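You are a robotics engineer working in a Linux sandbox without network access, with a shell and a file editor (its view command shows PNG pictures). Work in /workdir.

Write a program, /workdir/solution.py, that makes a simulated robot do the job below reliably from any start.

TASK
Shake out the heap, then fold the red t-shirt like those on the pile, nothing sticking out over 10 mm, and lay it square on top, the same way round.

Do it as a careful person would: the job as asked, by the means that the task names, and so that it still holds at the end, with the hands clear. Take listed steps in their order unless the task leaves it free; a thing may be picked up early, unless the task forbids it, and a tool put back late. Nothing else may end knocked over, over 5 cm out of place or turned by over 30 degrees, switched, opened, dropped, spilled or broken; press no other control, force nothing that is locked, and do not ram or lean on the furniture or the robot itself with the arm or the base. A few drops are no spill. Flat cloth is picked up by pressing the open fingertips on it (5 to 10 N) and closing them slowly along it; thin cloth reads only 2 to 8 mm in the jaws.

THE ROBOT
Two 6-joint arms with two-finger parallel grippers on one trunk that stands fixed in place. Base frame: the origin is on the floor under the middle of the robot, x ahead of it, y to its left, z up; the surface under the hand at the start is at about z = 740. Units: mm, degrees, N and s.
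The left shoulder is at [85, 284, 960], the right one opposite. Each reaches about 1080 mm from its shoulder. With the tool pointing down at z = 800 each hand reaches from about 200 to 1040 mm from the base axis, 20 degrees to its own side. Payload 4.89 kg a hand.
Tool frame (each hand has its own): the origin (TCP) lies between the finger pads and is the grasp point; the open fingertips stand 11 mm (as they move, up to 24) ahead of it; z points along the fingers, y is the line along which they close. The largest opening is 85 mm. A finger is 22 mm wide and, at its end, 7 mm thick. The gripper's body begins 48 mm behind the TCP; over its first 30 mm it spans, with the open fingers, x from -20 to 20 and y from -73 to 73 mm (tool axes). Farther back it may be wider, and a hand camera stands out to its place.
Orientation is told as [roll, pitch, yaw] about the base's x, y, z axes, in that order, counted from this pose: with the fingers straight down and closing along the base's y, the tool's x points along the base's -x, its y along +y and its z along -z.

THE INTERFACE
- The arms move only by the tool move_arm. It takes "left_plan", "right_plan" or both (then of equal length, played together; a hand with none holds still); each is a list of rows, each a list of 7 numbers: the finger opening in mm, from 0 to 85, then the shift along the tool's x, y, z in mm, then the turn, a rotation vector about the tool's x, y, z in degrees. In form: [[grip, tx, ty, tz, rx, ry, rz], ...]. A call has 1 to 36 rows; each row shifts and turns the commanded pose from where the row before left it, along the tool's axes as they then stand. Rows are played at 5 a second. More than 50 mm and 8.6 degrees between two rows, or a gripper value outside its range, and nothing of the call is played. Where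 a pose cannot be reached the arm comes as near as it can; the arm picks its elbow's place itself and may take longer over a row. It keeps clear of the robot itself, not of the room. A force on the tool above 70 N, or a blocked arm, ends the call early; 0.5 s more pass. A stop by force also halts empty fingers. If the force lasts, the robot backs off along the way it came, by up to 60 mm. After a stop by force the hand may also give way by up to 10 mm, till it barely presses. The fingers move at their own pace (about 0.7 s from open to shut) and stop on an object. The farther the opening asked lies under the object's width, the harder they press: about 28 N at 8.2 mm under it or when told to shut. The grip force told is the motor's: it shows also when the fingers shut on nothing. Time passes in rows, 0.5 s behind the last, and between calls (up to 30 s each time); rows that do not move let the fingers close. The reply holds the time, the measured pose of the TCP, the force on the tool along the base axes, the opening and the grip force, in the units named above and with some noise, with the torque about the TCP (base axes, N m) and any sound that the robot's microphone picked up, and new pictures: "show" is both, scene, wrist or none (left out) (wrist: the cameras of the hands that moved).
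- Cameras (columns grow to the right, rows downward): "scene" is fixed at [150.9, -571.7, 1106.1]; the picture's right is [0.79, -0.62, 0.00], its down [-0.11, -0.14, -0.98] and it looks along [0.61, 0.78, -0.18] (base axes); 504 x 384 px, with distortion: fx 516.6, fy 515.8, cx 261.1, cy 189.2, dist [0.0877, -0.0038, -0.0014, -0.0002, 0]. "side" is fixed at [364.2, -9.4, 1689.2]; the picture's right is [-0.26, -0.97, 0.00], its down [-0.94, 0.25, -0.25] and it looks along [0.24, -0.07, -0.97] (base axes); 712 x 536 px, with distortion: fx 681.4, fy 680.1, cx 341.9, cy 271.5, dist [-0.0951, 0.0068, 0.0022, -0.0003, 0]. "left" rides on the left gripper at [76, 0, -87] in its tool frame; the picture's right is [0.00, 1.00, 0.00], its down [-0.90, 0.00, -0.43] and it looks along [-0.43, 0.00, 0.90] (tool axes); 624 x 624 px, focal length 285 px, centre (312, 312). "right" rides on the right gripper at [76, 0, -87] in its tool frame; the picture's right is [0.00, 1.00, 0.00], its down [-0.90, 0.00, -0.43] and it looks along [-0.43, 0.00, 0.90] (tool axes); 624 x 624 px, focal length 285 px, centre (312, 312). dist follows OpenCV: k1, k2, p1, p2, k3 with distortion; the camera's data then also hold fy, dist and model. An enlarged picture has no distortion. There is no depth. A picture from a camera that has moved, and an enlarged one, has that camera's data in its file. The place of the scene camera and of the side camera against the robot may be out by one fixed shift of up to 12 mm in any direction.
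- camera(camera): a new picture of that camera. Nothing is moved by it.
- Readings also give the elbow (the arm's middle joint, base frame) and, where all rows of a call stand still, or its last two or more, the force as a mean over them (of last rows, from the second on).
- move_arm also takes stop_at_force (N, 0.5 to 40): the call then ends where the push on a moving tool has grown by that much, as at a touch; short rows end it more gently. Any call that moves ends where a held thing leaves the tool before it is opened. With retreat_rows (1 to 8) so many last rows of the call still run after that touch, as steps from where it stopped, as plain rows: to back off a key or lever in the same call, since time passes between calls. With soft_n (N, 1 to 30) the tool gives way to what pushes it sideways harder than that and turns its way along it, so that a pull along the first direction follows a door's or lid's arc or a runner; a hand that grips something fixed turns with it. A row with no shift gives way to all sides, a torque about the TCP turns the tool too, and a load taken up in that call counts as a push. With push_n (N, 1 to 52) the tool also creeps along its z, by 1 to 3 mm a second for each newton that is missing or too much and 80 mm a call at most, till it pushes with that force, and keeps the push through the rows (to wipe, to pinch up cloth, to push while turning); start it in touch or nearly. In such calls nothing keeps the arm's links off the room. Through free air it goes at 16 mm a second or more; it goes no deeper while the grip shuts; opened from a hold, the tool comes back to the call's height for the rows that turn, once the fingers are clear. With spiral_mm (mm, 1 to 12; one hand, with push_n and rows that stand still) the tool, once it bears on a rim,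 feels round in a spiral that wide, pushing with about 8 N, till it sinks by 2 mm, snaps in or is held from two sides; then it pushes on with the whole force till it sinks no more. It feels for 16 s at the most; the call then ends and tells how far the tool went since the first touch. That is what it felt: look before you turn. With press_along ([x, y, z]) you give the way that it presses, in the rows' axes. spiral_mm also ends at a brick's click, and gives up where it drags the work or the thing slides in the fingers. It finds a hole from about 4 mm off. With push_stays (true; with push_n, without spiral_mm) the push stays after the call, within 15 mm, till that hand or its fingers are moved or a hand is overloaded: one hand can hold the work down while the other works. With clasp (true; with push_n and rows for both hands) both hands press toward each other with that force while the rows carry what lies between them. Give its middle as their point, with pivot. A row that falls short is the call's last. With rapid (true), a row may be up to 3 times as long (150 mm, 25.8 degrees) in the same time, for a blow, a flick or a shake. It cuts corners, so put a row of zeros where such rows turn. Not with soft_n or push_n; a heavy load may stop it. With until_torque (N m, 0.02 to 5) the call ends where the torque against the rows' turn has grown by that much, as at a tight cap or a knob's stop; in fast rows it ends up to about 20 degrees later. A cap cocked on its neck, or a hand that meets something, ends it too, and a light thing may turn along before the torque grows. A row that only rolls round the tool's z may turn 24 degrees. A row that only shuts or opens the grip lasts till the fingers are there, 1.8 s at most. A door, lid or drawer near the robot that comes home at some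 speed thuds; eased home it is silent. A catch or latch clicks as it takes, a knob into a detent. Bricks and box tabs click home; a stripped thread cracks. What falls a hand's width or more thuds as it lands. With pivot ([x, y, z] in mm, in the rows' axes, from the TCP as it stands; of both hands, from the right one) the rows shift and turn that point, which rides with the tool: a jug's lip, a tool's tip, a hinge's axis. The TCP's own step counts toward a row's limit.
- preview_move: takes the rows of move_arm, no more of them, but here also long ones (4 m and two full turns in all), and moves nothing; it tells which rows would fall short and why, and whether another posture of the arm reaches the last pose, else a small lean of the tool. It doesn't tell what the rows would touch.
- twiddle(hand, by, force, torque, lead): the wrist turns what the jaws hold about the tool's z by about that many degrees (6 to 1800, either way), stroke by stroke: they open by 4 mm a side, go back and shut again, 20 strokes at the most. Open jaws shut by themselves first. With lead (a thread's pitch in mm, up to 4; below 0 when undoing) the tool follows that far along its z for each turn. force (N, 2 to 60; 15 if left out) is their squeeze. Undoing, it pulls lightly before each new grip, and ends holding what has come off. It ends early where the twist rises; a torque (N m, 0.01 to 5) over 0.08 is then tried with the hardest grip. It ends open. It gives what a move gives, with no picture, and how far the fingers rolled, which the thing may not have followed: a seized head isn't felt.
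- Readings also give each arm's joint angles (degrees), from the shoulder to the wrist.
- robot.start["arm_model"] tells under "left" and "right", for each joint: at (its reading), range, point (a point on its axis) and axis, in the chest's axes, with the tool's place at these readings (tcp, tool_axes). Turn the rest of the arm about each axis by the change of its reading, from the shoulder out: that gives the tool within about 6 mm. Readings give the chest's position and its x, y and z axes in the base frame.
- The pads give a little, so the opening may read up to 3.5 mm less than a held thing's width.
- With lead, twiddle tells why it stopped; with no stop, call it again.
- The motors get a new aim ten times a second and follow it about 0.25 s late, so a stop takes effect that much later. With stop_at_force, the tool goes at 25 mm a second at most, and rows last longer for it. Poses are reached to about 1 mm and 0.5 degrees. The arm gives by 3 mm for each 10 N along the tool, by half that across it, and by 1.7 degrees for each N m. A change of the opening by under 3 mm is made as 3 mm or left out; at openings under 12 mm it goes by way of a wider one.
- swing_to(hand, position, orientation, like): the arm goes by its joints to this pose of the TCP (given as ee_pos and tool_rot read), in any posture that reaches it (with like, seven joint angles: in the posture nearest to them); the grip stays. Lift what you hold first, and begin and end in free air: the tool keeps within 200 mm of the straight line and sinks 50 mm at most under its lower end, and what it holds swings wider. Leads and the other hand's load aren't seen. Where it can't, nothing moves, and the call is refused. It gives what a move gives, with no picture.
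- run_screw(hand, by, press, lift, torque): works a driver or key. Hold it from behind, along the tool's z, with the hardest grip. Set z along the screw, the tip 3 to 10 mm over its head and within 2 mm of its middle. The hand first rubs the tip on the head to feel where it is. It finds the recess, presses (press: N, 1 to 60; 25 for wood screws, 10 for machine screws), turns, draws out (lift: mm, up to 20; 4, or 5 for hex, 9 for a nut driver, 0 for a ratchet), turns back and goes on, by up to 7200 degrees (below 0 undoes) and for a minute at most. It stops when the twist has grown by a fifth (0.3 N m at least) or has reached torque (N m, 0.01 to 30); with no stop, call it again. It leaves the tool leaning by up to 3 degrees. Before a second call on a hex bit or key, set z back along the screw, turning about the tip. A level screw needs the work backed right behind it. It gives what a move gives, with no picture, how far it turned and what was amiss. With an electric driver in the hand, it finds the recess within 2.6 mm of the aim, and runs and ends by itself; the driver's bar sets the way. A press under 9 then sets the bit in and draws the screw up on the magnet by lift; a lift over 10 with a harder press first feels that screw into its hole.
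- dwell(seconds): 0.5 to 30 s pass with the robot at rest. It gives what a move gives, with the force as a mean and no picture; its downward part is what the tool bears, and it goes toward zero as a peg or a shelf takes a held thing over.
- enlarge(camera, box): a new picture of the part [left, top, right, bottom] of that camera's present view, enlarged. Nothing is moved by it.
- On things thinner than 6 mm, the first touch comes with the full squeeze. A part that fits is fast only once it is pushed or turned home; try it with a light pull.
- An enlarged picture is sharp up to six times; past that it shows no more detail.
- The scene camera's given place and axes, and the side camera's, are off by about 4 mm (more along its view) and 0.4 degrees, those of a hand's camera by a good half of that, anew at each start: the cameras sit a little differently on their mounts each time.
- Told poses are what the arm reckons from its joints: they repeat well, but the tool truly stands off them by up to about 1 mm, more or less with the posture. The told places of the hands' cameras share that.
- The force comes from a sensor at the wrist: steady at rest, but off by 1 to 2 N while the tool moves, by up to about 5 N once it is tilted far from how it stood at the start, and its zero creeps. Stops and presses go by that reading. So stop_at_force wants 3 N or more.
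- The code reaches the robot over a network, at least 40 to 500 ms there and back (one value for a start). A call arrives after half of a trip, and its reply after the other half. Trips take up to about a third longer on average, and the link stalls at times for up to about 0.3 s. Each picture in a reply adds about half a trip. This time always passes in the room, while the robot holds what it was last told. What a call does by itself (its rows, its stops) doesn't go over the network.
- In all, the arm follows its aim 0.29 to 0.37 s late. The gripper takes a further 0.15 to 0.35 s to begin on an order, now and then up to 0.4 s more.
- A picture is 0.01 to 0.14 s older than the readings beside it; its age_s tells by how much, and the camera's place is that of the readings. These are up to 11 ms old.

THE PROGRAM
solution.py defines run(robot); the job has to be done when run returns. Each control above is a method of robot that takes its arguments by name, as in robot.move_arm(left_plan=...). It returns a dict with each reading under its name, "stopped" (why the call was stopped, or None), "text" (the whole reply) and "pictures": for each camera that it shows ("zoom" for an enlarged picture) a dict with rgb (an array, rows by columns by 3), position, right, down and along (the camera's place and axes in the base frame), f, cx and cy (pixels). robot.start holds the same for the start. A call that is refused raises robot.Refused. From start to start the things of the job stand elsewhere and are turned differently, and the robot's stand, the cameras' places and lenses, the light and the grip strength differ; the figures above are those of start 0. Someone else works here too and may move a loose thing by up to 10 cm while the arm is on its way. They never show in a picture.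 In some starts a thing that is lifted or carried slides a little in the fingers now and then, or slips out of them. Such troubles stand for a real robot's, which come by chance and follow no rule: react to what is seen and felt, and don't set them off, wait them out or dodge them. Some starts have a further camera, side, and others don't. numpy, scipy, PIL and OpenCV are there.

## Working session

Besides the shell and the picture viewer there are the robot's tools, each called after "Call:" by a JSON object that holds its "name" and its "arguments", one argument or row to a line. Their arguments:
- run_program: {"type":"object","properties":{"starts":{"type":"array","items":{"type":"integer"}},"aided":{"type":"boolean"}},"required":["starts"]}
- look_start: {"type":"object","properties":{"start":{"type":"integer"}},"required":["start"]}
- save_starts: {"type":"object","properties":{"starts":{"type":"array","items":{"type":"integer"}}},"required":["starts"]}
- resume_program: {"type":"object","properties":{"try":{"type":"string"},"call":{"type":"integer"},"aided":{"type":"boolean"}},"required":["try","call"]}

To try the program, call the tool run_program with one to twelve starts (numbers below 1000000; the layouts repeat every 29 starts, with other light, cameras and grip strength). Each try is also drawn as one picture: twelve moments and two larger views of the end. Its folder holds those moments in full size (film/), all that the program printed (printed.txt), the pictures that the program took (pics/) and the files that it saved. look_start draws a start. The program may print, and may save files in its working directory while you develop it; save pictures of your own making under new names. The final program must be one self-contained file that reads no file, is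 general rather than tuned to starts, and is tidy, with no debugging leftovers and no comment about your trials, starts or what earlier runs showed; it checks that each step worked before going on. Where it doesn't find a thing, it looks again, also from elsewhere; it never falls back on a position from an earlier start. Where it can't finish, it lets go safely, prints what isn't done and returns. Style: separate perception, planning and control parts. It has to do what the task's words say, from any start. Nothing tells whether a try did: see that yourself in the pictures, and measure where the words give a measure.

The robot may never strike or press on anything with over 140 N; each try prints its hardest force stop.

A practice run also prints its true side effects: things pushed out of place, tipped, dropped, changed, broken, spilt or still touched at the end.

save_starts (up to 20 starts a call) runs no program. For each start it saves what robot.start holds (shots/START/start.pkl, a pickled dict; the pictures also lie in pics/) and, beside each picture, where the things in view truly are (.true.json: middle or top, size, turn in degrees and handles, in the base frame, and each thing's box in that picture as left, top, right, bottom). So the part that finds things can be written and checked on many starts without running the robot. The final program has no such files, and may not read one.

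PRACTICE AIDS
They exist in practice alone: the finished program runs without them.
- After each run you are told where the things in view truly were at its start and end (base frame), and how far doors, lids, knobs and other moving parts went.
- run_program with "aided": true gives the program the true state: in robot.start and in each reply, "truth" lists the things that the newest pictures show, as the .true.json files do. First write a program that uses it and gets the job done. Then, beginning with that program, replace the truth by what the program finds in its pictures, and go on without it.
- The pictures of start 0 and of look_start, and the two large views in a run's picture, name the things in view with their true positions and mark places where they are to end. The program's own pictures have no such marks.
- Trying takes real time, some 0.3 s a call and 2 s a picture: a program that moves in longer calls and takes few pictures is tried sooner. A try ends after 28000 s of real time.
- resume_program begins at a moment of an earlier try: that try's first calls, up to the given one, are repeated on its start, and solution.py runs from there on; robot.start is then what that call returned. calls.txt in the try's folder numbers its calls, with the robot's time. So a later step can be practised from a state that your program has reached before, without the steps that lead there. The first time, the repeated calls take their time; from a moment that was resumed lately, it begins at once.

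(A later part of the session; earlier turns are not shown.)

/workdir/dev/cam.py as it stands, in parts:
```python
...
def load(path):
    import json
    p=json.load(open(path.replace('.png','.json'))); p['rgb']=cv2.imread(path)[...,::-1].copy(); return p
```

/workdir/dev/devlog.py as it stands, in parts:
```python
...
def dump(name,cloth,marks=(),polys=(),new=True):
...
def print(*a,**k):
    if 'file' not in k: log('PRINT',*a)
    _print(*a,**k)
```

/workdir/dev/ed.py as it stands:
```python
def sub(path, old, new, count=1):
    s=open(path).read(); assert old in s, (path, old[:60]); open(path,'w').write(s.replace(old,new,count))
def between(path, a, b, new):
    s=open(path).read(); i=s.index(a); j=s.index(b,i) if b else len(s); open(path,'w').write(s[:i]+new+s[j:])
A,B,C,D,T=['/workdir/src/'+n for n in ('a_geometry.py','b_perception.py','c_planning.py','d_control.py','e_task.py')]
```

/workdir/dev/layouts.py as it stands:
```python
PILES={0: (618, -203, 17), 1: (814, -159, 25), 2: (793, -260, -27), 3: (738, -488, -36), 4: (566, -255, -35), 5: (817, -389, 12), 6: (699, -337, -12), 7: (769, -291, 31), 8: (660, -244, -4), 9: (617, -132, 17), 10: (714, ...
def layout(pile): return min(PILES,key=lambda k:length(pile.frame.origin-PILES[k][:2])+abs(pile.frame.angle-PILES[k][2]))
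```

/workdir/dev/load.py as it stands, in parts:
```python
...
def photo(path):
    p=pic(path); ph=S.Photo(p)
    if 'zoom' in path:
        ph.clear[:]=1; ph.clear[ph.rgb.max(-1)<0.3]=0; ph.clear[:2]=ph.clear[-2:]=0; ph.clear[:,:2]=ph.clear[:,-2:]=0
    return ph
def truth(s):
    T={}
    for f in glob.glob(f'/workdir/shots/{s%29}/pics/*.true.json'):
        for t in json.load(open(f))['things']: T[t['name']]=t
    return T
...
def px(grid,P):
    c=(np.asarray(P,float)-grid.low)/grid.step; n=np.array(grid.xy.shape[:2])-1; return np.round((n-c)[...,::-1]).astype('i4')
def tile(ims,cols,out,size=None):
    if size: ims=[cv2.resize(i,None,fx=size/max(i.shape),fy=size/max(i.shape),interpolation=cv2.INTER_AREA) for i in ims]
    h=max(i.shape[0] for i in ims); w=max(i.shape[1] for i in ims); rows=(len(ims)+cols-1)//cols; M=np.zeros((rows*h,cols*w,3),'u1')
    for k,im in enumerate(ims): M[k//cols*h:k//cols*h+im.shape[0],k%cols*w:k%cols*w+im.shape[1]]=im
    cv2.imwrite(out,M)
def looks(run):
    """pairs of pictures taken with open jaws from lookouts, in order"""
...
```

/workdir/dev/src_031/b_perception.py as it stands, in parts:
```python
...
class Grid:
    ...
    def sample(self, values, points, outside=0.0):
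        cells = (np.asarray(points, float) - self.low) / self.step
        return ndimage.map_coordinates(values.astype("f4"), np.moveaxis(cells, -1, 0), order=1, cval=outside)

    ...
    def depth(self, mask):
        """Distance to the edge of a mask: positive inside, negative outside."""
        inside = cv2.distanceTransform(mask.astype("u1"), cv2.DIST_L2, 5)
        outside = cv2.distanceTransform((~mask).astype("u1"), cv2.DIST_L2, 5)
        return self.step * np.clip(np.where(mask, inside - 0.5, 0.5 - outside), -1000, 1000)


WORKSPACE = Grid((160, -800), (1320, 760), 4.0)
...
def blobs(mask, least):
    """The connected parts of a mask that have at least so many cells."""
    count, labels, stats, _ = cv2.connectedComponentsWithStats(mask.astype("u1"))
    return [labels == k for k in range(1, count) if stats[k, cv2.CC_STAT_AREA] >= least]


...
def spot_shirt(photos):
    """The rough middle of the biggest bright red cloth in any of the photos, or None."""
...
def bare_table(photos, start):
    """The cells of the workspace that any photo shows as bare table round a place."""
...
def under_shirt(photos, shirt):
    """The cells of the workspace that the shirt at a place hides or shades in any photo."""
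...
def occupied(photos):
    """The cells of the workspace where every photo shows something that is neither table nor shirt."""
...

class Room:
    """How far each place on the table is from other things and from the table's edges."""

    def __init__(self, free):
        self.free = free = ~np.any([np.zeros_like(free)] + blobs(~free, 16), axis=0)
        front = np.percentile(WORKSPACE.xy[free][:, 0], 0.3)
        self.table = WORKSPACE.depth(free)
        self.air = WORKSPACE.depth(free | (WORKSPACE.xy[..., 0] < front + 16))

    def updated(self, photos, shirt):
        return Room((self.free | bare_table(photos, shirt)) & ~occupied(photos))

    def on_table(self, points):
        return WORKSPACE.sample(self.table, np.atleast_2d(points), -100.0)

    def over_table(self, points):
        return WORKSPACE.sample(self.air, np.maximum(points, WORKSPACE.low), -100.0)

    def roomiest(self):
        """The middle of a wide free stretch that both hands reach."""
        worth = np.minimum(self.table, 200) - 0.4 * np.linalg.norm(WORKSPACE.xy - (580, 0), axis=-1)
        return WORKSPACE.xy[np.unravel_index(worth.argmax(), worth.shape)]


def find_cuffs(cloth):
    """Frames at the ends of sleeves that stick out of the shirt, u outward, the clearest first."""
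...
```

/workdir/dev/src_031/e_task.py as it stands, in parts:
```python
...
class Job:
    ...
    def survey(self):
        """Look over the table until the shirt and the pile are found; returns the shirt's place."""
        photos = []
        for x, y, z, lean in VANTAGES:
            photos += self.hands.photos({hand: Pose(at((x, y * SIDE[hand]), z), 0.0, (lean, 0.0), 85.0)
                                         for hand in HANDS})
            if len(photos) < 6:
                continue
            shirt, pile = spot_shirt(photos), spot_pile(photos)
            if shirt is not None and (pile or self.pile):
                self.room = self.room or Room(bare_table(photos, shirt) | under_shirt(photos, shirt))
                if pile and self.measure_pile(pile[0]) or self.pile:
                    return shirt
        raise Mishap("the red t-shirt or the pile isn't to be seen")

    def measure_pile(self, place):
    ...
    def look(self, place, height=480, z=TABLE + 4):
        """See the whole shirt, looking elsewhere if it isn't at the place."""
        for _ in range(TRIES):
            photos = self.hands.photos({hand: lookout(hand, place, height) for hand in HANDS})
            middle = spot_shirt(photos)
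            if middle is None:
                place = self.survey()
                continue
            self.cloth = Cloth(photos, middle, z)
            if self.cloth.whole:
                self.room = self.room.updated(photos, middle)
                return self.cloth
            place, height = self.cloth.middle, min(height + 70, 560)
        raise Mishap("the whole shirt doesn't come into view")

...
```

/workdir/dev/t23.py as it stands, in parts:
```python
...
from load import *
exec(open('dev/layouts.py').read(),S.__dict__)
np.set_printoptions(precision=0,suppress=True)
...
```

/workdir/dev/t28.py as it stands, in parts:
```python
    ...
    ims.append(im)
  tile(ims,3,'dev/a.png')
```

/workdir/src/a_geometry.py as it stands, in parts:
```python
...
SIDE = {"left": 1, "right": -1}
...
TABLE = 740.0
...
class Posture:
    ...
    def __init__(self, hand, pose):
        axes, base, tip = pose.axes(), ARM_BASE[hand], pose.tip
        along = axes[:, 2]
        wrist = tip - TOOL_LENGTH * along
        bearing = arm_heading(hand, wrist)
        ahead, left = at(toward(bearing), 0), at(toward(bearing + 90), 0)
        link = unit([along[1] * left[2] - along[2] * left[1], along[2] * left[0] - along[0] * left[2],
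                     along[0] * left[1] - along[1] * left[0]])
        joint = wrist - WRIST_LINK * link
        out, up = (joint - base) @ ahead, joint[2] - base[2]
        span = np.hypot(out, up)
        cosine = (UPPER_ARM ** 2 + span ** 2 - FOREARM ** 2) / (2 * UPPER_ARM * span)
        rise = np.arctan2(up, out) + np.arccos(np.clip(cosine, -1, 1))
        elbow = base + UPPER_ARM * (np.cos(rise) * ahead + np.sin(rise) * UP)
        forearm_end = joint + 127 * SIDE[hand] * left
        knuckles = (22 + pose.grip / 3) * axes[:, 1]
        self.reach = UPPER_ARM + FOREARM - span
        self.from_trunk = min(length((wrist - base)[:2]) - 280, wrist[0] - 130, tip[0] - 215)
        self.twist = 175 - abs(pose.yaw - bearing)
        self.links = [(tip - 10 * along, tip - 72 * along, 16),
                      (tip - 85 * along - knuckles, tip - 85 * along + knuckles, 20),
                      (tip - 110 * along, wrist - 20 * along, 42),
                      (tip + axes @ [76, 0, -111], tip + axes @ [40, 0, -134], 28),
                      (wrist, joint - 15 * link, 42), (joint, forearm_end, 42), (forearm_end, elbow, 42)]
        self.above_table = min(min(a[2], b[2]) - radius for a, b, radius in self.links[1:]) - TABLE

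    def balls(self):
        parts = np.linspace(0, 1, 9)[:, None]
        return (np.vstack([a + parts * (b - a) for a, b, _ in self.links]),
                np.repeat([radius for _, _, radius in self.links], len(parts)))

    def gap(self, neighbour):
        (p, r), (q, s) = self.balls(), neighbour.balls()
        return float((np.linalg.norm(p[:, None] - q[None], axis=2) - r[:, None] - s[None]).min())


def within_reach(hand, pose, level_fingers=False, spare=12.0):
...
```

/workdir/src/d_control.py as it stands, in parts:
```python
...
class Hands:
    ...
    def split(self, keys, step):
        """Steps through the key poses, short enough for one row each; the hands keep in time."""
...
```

```bash
cd /workdir; python3 - <<'E'
import sys; sys.path.insert(0,'dev')
from load import *
for s in range(29):
    T=truth(s)
    print(s,' | '.join('%s %s %s'%(k[:22],np.round(t.get('centre',t.get('top',[0,0,0]))).astype(int).tolist(), np.round(t.get('size',[0])).astype(int).tolist() if s<2 else '') for k,t in T.items() if 'pile' not in k or s<2)[:900 if s<2 else 330])
E
```

```text
0 patched red t-shirt [722, 109, 763] [0] | short divider [545, 523, 757] [133, 4, 22] | long divider [545, 488, 757] [193, 4, 22] | divider holder [545, 453, 746] [164, 80, 12] | folded yellow t-shirt [618, -203, 770] [180, 199, 20] | green button tube [398, 487, 762] [27, 27, 44] | folded blue t-shirt [621, -193, 750] [180, 199, 20] | pink chalk shaker [332, 450, 760] [28, 28, 41] | blue darning wool [332, 525, 761] [29, 28, 42] | number four slice [605, -500, 749] [70, 47, 17]
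1 patched red t-shirt [745, 161, 763] [0] | short divider [595, 573, 757] [133, 4, 22] | long divider [595, 538, 757] [193, 4, 22] | divider holder [595, 503, 746] [164, 80, 12] | green button tube [448, 538, 762] [27, 27, 44] | pink chalk shaker [382, 500, 760] [28, 28, 41] | blue darning wool [382, 575, 761] [29, 28, 42] | folded yellow t-shirt [814, -159, 770] [180, 199, 20] | leaflet [848, 725, 873] [420, 193, 265] | folded blue t-shirt [815, -149, 750] [180, 199, 20]
2 patched red t-shirt [677, -40, 763]  | short divider [545, 423, 757]  | long divider [545, 388, 757]  | divider holder [545, 353, 746]  | folded yellow t-shirt [793, -260, 770]  | folded blue t-shirt [795, -258, 750]  | green button tube [398, 388, 762]  | leaflet [798, 575, 873]  | number four slice [605, -599, 749] 
3 patched red t-shirt [847, -238, 763]  | pink chalk shaker [532, 150, 760]  | green button tube [598, 188, 762]  | blue darning wool [532, 225, 761]  | long divider [745, 188, 757]  | short divider [745, 223, 757]  | divider holder [745, 153, 746]  | folded yellow t-shirt [738, -488, 770]  | folded blue t-shirt [739, -484, 750] 
4 patched red t-shirt [653, 1, 763]  | folded yellow t-shirt [566, -255, 770]  | folded blue t-shirt [567, -251, 750]  | short divider [495, 423, 757]  | long divider [495, 388, 757]  | divider holder [495, 353, 746]  | number two slice [675, -601, 749]  | hem plate [778, -610, 744]  | number four slice [555, -599, 749]  | green b
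5 patched red t-shirt [682, -199, 763]  | folded yellow t-shirt [817, -389, 770]  | folded blue t-shirt [821, -379, 750]  | short divider [595, 273, 757]  | pink chalk shaker [382, 200, 760]  | long divider [595, 238, 757]  | green button tube [448, 238, 762]  | divider holder [595, 203, 746]  | blue darning wool [382, 275, 761] 
6 patched red t-shirt [777, -67, 763]  | folded yellow t-shirt [699, -337, 770]  | folded blue t-shirt [703, -333, 750]  | short divider [645, 423, 757]  | long divider [645, 388, 757]  | divider holder [645, 353, 746]  | number four slice [705, -599, 749]  | green button tube [498, 388, 762]  | number two slice [825, -601, 749]  
7 patched red t-shirt [717, -62, 763]  | short divider [545, 423, 757]  | long divider [545, 388, 757]  | divider holder [545, 353, 746]  | green button tube [398, 387, 762]  | pink chalk shaker [332, 350, 760]  | blue darning wool [332, 425, 761]  | folded yellow t-shirt [769, -291, 770]  | folded blue t-shirt [770, -284, 750]  |
8 patched red t-shirt [634, 61, 763]  | short divider [495, 473, 757]  | long divider [495, 438, 757]  | divider holder [495, 403, 746]  | folded yellow t-shirt [660, -244, 770]  | folded blue t-shirt [666, -240, 750]  | green button tube [348, 437, 762]  | pink chalk shaker [282, 400, 760]  | blue darning wool [282, 475, 761] 
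9 patched red t-shirt [677, 174, 763]  | short divider [545, 623, 757]  | long divider [545, 588, 757]  | folded yellow t-shirt [617, -132, 770]  | divider holder [545, 553, 746]  | folded blue t-shirt [620, -122, 750]  | green button tube [398, 587, 762]  | pink chalk shaker [332, 550, 760]  | blue darning wool [332, 625, 761] 
10 patched red t-shirt [609, -108, 763]  | short divider [495, 373, 757]  | long divider [495, 338, 757]  | divider holder [495, 303, 746]  | folded yellow t-shirt [714, -298, 770]  | folded blue t-shirt [720, -292, 750]  | green button tube [348, 338, 762]  | number four slice [555, -649, 749]  | pink chalk shaker [282, 300, 760] 
11 patched red t-shirt [586, 11, 763]  | folded yellow t-shirt [650, -308, 770]  | folded blue t-shirt [655, -298, 750]  | short divider [545, 423, 757]  | long divider [545, 388, 757]  | divider holder [545, 353, 746]  | green button tube [398, 387, 762]  | pink chalk shaker [332, 350, 760]  | number four slice [605, -600, 749]  |
12 patched red t-shirt [606, -90, 763]  | folded yellow t-shirt [602, -345, 770]  | folded blue t-shirt [603, -338, 750]  | short divider [495, 373, 757]  | long divider [495, 338, 757]  | divider holder [495, 303, 746]  | number two slice [675, -651, 749]  | number four slice [555, -649, 749]  | hem plate [778, -660, 744] 
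13 patched red t-shirt [723, 85, 763]  | folded yellow t-shirt [610, -224, 770]  | folded blue t-shirt [616, -217, 750]  | short divider [595, 473, 757]  | long divider [595, 438, 757]  | divider holder [595, 403, 746]  | green button tube [448, 437, 762]  | pink chalk shaker [382, 400, 760]  | blue darning wool [382, 475, 761] 
14 patched red t-shirt [634, -43, 763]  | folded yellow t-shirt [754, -336, 770]  | folded blue t-shirt [755, -328, 750]  | short divider [495, 373, 757]  | long divider [495, 338, 757]  | divider holder [495, 303, 746]  | green button tube [348, 338, 762]  | number four slice [555, -649, 749]  | number two slice [675, -651, 749] 
15 patched red t-shirt [700, -64, 763]  | folded yellow t-shirt [789, -280, 770]  | folded blue t-shirt [790, -276, 750]  | short divider [545, 423, 757]  | long divider [545, 388, 757]  | number four slice [605, -599, 749]  | divider holder [545, 353, 746]  | number two slice [725, -601, 749]  | hem plate [828, -610, 744]  | numbe
16 patched red t-shirt [789, -52, 763]  | folded yellow t-shirt [709, -271, 770]  | folded blue t-shirt [715, -266, 750]  | pink chalk shaker [482, 300, 760]  | short divider [695, 373, 757]  | green button tube [548, 338, 762]  | long divider [695, 338, 757]  | blue darning wool [482, 375, 761]  | divider holder [695, 303, 746]  |
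17 patched red t-shirt [731, 107, 763]  | long divider [595, 538, 757]  | short divider [595, 573, 757]  | divider holder [595, 503, 746]  | green button tube [448, 537, 762]  | folded yellow t-shirt [765, -111, 770]  | folded blue t-shirt [769, -101, 750]  | pink chalk shaker [382, 500, 760]  | leaflet [849, 725, 873]  | blue darn
18 patched red t-shirt [600, -18, 763]  | folded yellow t-shirt [684, -238, 770]  | short divider [495, 473, 757]  | folded blue t-shirt [688, -234, 750]  | long divider [495, 438, 757]  | divider holder [495, 403, 746]  | green button tube [348, 437, 762]  | pink chalk shaker [282, 400, 760] 
19 patched red t-shirt [670, 78, 763]  | long divider [495, 438, 757]  | short divider [495, 473, 757]  | divider holder [495, 403, 746]  | folded yellow t-shirt [729, -192, 770]  | folded blue t-shirt [732, -189, 750]  | leaflet [749, 625, 873]  | green button tube [348, 437, 762]  | pink chalk shaker [282, 400, 760] 
20 patched red t-shirt [703, 7, 763]  | short divider [545, 423, 757]  | long divider [545, 388, 757]  | divider holder [545, 353, 746]  | green button tube [398, 387, 762]  | pink chalk shaker [332, 350, 760]  | folded yellow t-shirt [783, -251, 770]  | blue darning wool [332, 425, 761]  | leaflet [799, 575, 873]  | folded blue t-
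21 patched red t-shirt [659, 38, 763]  | short divider [545, 523, 757]  | long divider [545, 488, 757]  | folded yellow t-shirt [597, -225, 770]  | divider holder [545, 453, 746]  | folded blue t-shirt [601, -222, 750]  | green button tube [398, 487, 762]  | leaflet [799, 675, 873]  | pink chalk shaker [332, 450, 760]  | blue darni
22 patched red t-shirt [667, 97, 763]  | folded yellow t-shirt [542, -186, 770]  | folded blue t-shirt [545, -176, 750]  | short divider [495, 573, 757]  | long divider [495, 538, 757]  | divider holder [495, 503, 746]  | green button tube [348, 538, 762]  | number two slice [675, -451, 749]  | number four slice [555, -449, 749]  |
23 patched red t-shirt [689, -12, 763]  | folded yellow t-shirt [589, -250, 770]  | folded blue t-shirt [591, -239, 750]  | short divider [545, 473, 757]  | long divider [545, 438, 757]  | divider holder [545, 403, 746]  | green button tube [398, 437, 762]  | pink chalk shaker [332, 400, 760] 
24 patched red t-shirt [630, -126, 763]  | folded yellow t-shirt [607, -323, 770]  | folded blue t-shirt [613, -318, 750]  | short divider [495, 373, 757]  | long divider [495, 338, 757]  | divider holder [495, 303, 746]  | number four slice [555, -650, 749]  | number two slice [675, -651, 749]  | green button tube [348, 337, 762] 
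25 patched red t-shirt [761, 12, 763]  | folded yellow t-shirt [644, -246, 770]  | short divider [645, 423, 757]  | long divider [645, 388, 757]  | folded blue t-shirt [645, -243, 750]  | green button tube [498, 387, 762]  | divider holder [645, 353, 746]  | pink chalk shaker [432, 350, 760]  | blue darning wool [432, 425, 761] 
26 patched red t-shirt [791, -71, 763]  | short divider [645, 423, 757]  | long divider [645, 388, 757]  | divider holder [645, 353, 746]  | green button tube [498, 387, 762]  | pink chalk shaker [432, 350, 760]  | blue darning wool [432, 425, 761]  | folded yellow t-shirt [805, -303, 770] 
27 patched red t-shirt [707, -58, 763]  | short divider [595, 423, 757]  | long divider [595, 388, 757]  | divider holder [595, 353, 746]  | folded yellow t-shirt [727, -259, 770]  | folded blue t-shirt [732, -255, 750]  | green button tube [448, 388, 762]  | pink chalk shaker [382, 350, 760]  | number four slice [655, -599, 749]  
28 patched red t-shirt [761, -69, 763]  | short divider [645, 323, 757]  | long divider [645, 288, 757]  | pink chalk shaker [432, 250, 760]  | green button tube [498, 287, 762]  | divider holder [645, 253, 746]  | folded yellow t-shirt [757, -364, 770]  | blue darning wool [432, 325, 761]  | folded blue t-shirt [762, -359, 750] 
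```

View /workdir/start0/pics/000_side.png

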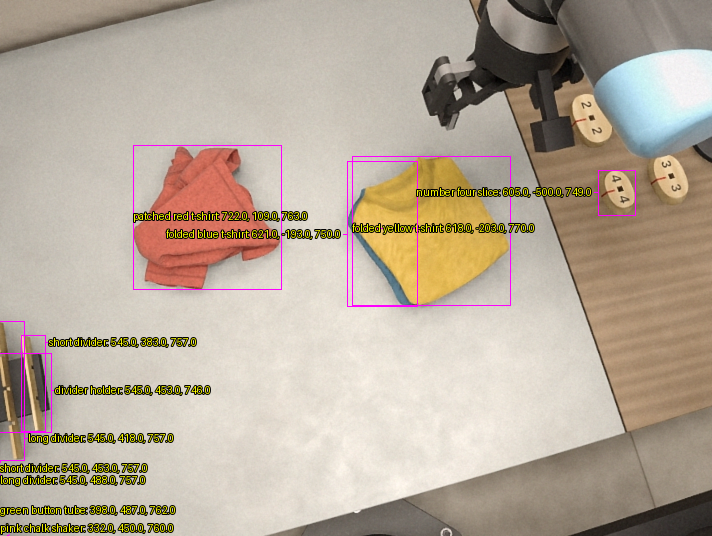

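View /workdir/start0/pics/000_scene.png

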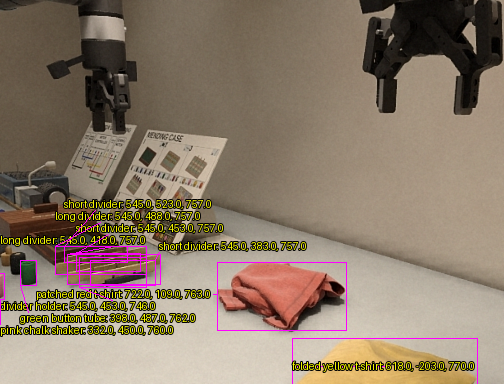

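```bash
cd /workdir; cat > dev/rooms.py <<'E'
"""cache the free map and first look of every layout"""
import sys,pickle,os; sys.path.insert(0,'dev')
from load import *
out={}
for d in sorted(glob.glob('runs/0[23][0-9]_start*'),reverse=True):
    r=int(os.path.basename(d)[:3]); s=int(d.split('start')[1]); lay=s%29
    if r in (27,28,29,30,31) or r<21 or lay in out: continue
    fs=[f'{d}/pics/{n:03d}_{h}.png' for n in (1,2,3) for h in S.HANDS]
    if not all(map(os.path.exists,fs)): continue
    ph=[photo(f) for f in fs]; sh=S.spot_shirt(ph)
    free=S.bare_table(ph,sh)|S.under_shirt(ph,sh)
    L=looks(os.path.basename(d))
    first=[p for p in L if int(os.path.basename(p[0])[:3])>=5]
    out[lay]=dict(run=d,free=free,shirt=sh,looks=first)
    print(lay,d,sh,len(first),flush=True)
pickle.dump(out,open('dev/rooms.pkl','wb')); print(sorted(set(range(29))-set(out)))
E
python3 dev/rooms.py; grep -h SPREAD runs/032_start9[0]/log.txt runs/032_start90/*/log.txt 2>/dev/null | head -30; ls runs/032_start90 | head -30
```

```text
12 runs/032_start99 [616. -86.] 17
9 runs/032_start96 [684. 176.] 15
5 runs/032_start92 [ 692. -200.] 7
4 runs/032_start91 [642.   0.] 17
3 runs/032_start90 [ 854. -242.] 16
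2 runs/032_start89 [682. -50.] 23
0 runs/032_start87 [726. 120.] 14
28 runs/032_start115 [752. -72.] 8
26 runs/032_start113 [798. -62.] 9
18 runs/032_start105 [596. -14.] 25
15 runs/032_start102 [692. -64.] 10
25 runs/026_start83 [750.  10.] 10
19 runs/026_start77 [676.  88.] 10
16 runs/026_start74 [790. -66.] 10
14 runs/026_start72 [636. -58.] 10
10 runs/026_start68 [ 590. -116.] 10
7 runs/026_start65 [724. -58.] 10
6 runs/026_start64 [772. -64.] 10
23 runs/024_start52 [694. -12.] 10
20 runs/024_start49 [712.  -8.] 9
17 runs/024_start46 [736. 118.] 9
13 runs/024_start42 [722.  86.] 9
11 runs/024_start40 [568.  10.] 9
1 runs/024_start30 [746. 172.] 9
24 runs/023_start53 [ 640. -120.] 11
[8, 21, 22, 27]
SPREAD single (['right'], Frame(origin=array([ 896., -352.]), angle=-45))
SPREAD ends None
SPREAD single (['right'], Frame(origin=array([ 896., -352.]), angle=-45))
SPREAD ends None
SPREAD single (['right'], Frame(origin=array([ 896., -352.]), angle=-45))
SPREAD ends None
SPREAD single (['right'], Frame(origin=array([ 896., -352.]), angle=-45))
SPREAD ends None
SPREAD single (['right'], Frame(origin=array([ 896., -352.]), angle=-45))
SPREAD ends None
SPREAD single (['right'], Frame(origin=array([ 896., -352.]), angle=-45))
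SPREAD ends None
SPREAD single (['right'], Frame(origin=array([ 896., -352.]), angle=-45))
SPREAD ends None
SPREAD single (['right'], Frame(origin=array([ 896., -352.]), angle=-45))
SPREAD ends None
SPREAD single (['right'], Frame(origin=array([ 896., -352.]), angle=-45))
SPREAD ends None
SPREAD single (['right'], Frame(origin=array([ 896., -352.]), angle=-45))
SPREAD ends None
SPREAD single (['right'], Frame(origin=array([ 896., -352.]), angle=-45))
SPREAD ends None
SPREAD single (['right'], Frame(origin=array([ 896., -352.]), angle=-45))
SPREAD ends None
SPREAD single (['right'], Frame(origin=array([ 896., -352.]), angle=-45))
SPREAD ends None
SPREAD single (['right'], Frame(origin=array([ 896., -352.]), angle=-45))
SPREAD ends None
SPREAD single (['right'], Frame(origin=array([ 896., -352.]), angle=-45))
calls.txt
film
film.png
log.txt
pics
printed.txt
solution.py
v01.png
v02.png
v03.png
v04.png
v05.png
v06.png
v07.png
v08.png
v09.png
v10.png
v11.png
v12.png
v13.png
v14.png
v15.png
v16.png
```

```bash
cd /workdir; cp -r src dev/src_032; python3 - <<'E'
exec(open('/workdir/dev/ed.py').read())
# upper arm
sub(A,"""                      (wrist, joint - 15 * link, 42), (joint, forearm_end, 42), (forearm_end, elbow, 42)]
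        self.above_table = min(min(a[2], b[2]) - radius for a, b, radius in self.links[1:]) - TABLE

    def balls(self):
        parts = np.linspace(0, 1, 9)[:, None]
        return (np.vstack([a + parts * (b - a) for a, b, _ in self.links]),
                np.repeat([radius for _, _, radius in self.links], len(parts)))

    def gap(self, neighbour):
        (p, r), (q, s) = self.balls(), neighbour.balls()
        return""","""                      (wrist, joint - 15 * link, 42), (joint, forearm_end, 42), (forearm_end, elbow, 42)]
        self.upper_arm = [(elbow, elbow + inboard, 100), (elbow + inboard, base + inboard, 100)]
        self.above_table = min(min(a[2], b[2]) - radius for a, b, radius in self.links[1:]) - TABLE

    def balls(self, whole=False):
        \"\"\"Centres and radii of balls that fill the arm from the elbow on, or the whole of it.\"\"\"
        links, parts = self.links + whole * self.upper_arm, np.linspace(0, 1, 9)[:, None]
        return (np.vstack([a + parts * (b - a) for a, b, _ in links]),
                np.repeat([radius for _, _, radius in links], len(parts)))

    def gap(self, neighbour):
        (p, r), (q, s) = self.balls(whole=True), neighbour.balls(whole=True)
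        return""")
sub(A,"""        forearm_end = joint + 127 * SIDE[hand] * left
""","""        forearm_end, inboard = joint + 127 * SIDE[hand] * left, -138 * SIDE[hand] * left
""")
between(B,'class Room:','    def on_table','''class Room:
    """How far each place on the table is from other things and from the table's edges.

    The cameras tell no heights, so whatever stands far back, other than the pile, is taken to be tall.
    """
    FAR_BACK, TALL = 430.0, 280.0

    def __init__(self, free, pile):
        self.free = free = ~np.any([np.zeros_like(free)] + blobs(~free, 16), axis=0)
        behind_front = WORKSPACE.xy[..., 0] - np.percentile(WORKSPACE.xy[free][:, 0], 0.3)
        self.table = WORKSPACE.depth(free)
        self.air = WORKSPACE.depth(free | (behind_front < 16))
        self.low = WORKSPACE.depth(free | (behind_front < self.FAR_BACK)
                                   | (np.linalg.norm(WORKSPACE.xy - pile, axis=-1) < 200))

    def updated(self, photos, shirt, pile):
        return Room((self.free | bare_table(photos, shirt)) & ~occupied(photos), pile)

    def gap(self, posture):
        """How far an arm keeps from the tall things."""
        centres, radii = posture.balls()
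        beside = WORKSPACE.sample(self.low, np.maximum(centres[:, :2], WORKSPACE.low))
        return float((np.maximum(beside, centres[:, 2] - TABLE - self.TALL) - radii).min())

''')
sub(T,"""                self.room = self.room or Room(bare_table(photos, shirt) | under_shirt(photos, shirt))
                if pile and self.measure_pile(pile[0]) or self.pile:
                    return shirt""","""                if pile and self.measure_pile(pile[0]) or self.pile:
                    free = bare_table(photos, shirt) | under_shirt(photos, shirt)
                    self.room = self.room or Room(free, self.pile.frame.origin)
                    return shirt""")
sub(T,"self.room.updated(photos, middle)","self.room.updated(photos, middle, self.pile.frame.origin)")
E
cat > dev/t30.py <<'E'
import sys,pickle; sys.path.insert(0,'dev')
from load import *
exec(open('dev/layouts.py').read(),S.__dict__)
R=pickle.load(open('dev/rooms.pkl','rb')); ims=[]
for lay in sorted(R):
    room=S.Room(R[lay]['free'],np.array(S.PILES[lay][:2]))
    im=np.zeros(room.free.shape+(3,),'u1'); im[room.free]=(200,200,200); im[room.low<0]=(0,0,120)
    im=np.ascontiguousarray(im[::-1,::-1]); T=truth(lay); h=T['divider holder']['centre']
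    lf=np.array([h[0]+254,h[1]+222]); 
    cv2.rectangle(im,tuple(map(int,px(S.WORKSPACE,lf-(97,210)))),tuple(map(int,px(S.WORKSPACE,lf+(97,210)))),(0,255,0),1)
    cv2.putText(im,str(lay),(4,20),0,0.7,(255,255,0),2); ims.append(im)
tile(ims,5,'dev/a.png',300)
print(truth(2)['leaflet'])
E
python3 dev/t30.py
```

```text
{'name': 'leaflet', 'centre': [798.0, 575.0, 873.0], 'size': [420.0, 193.0, 265.0], 'yaw': -90.0, 'tilt': 0, 'foot_top_z': [740.0, 1005.0], 'box': [365, 266, 624, 486]}
```

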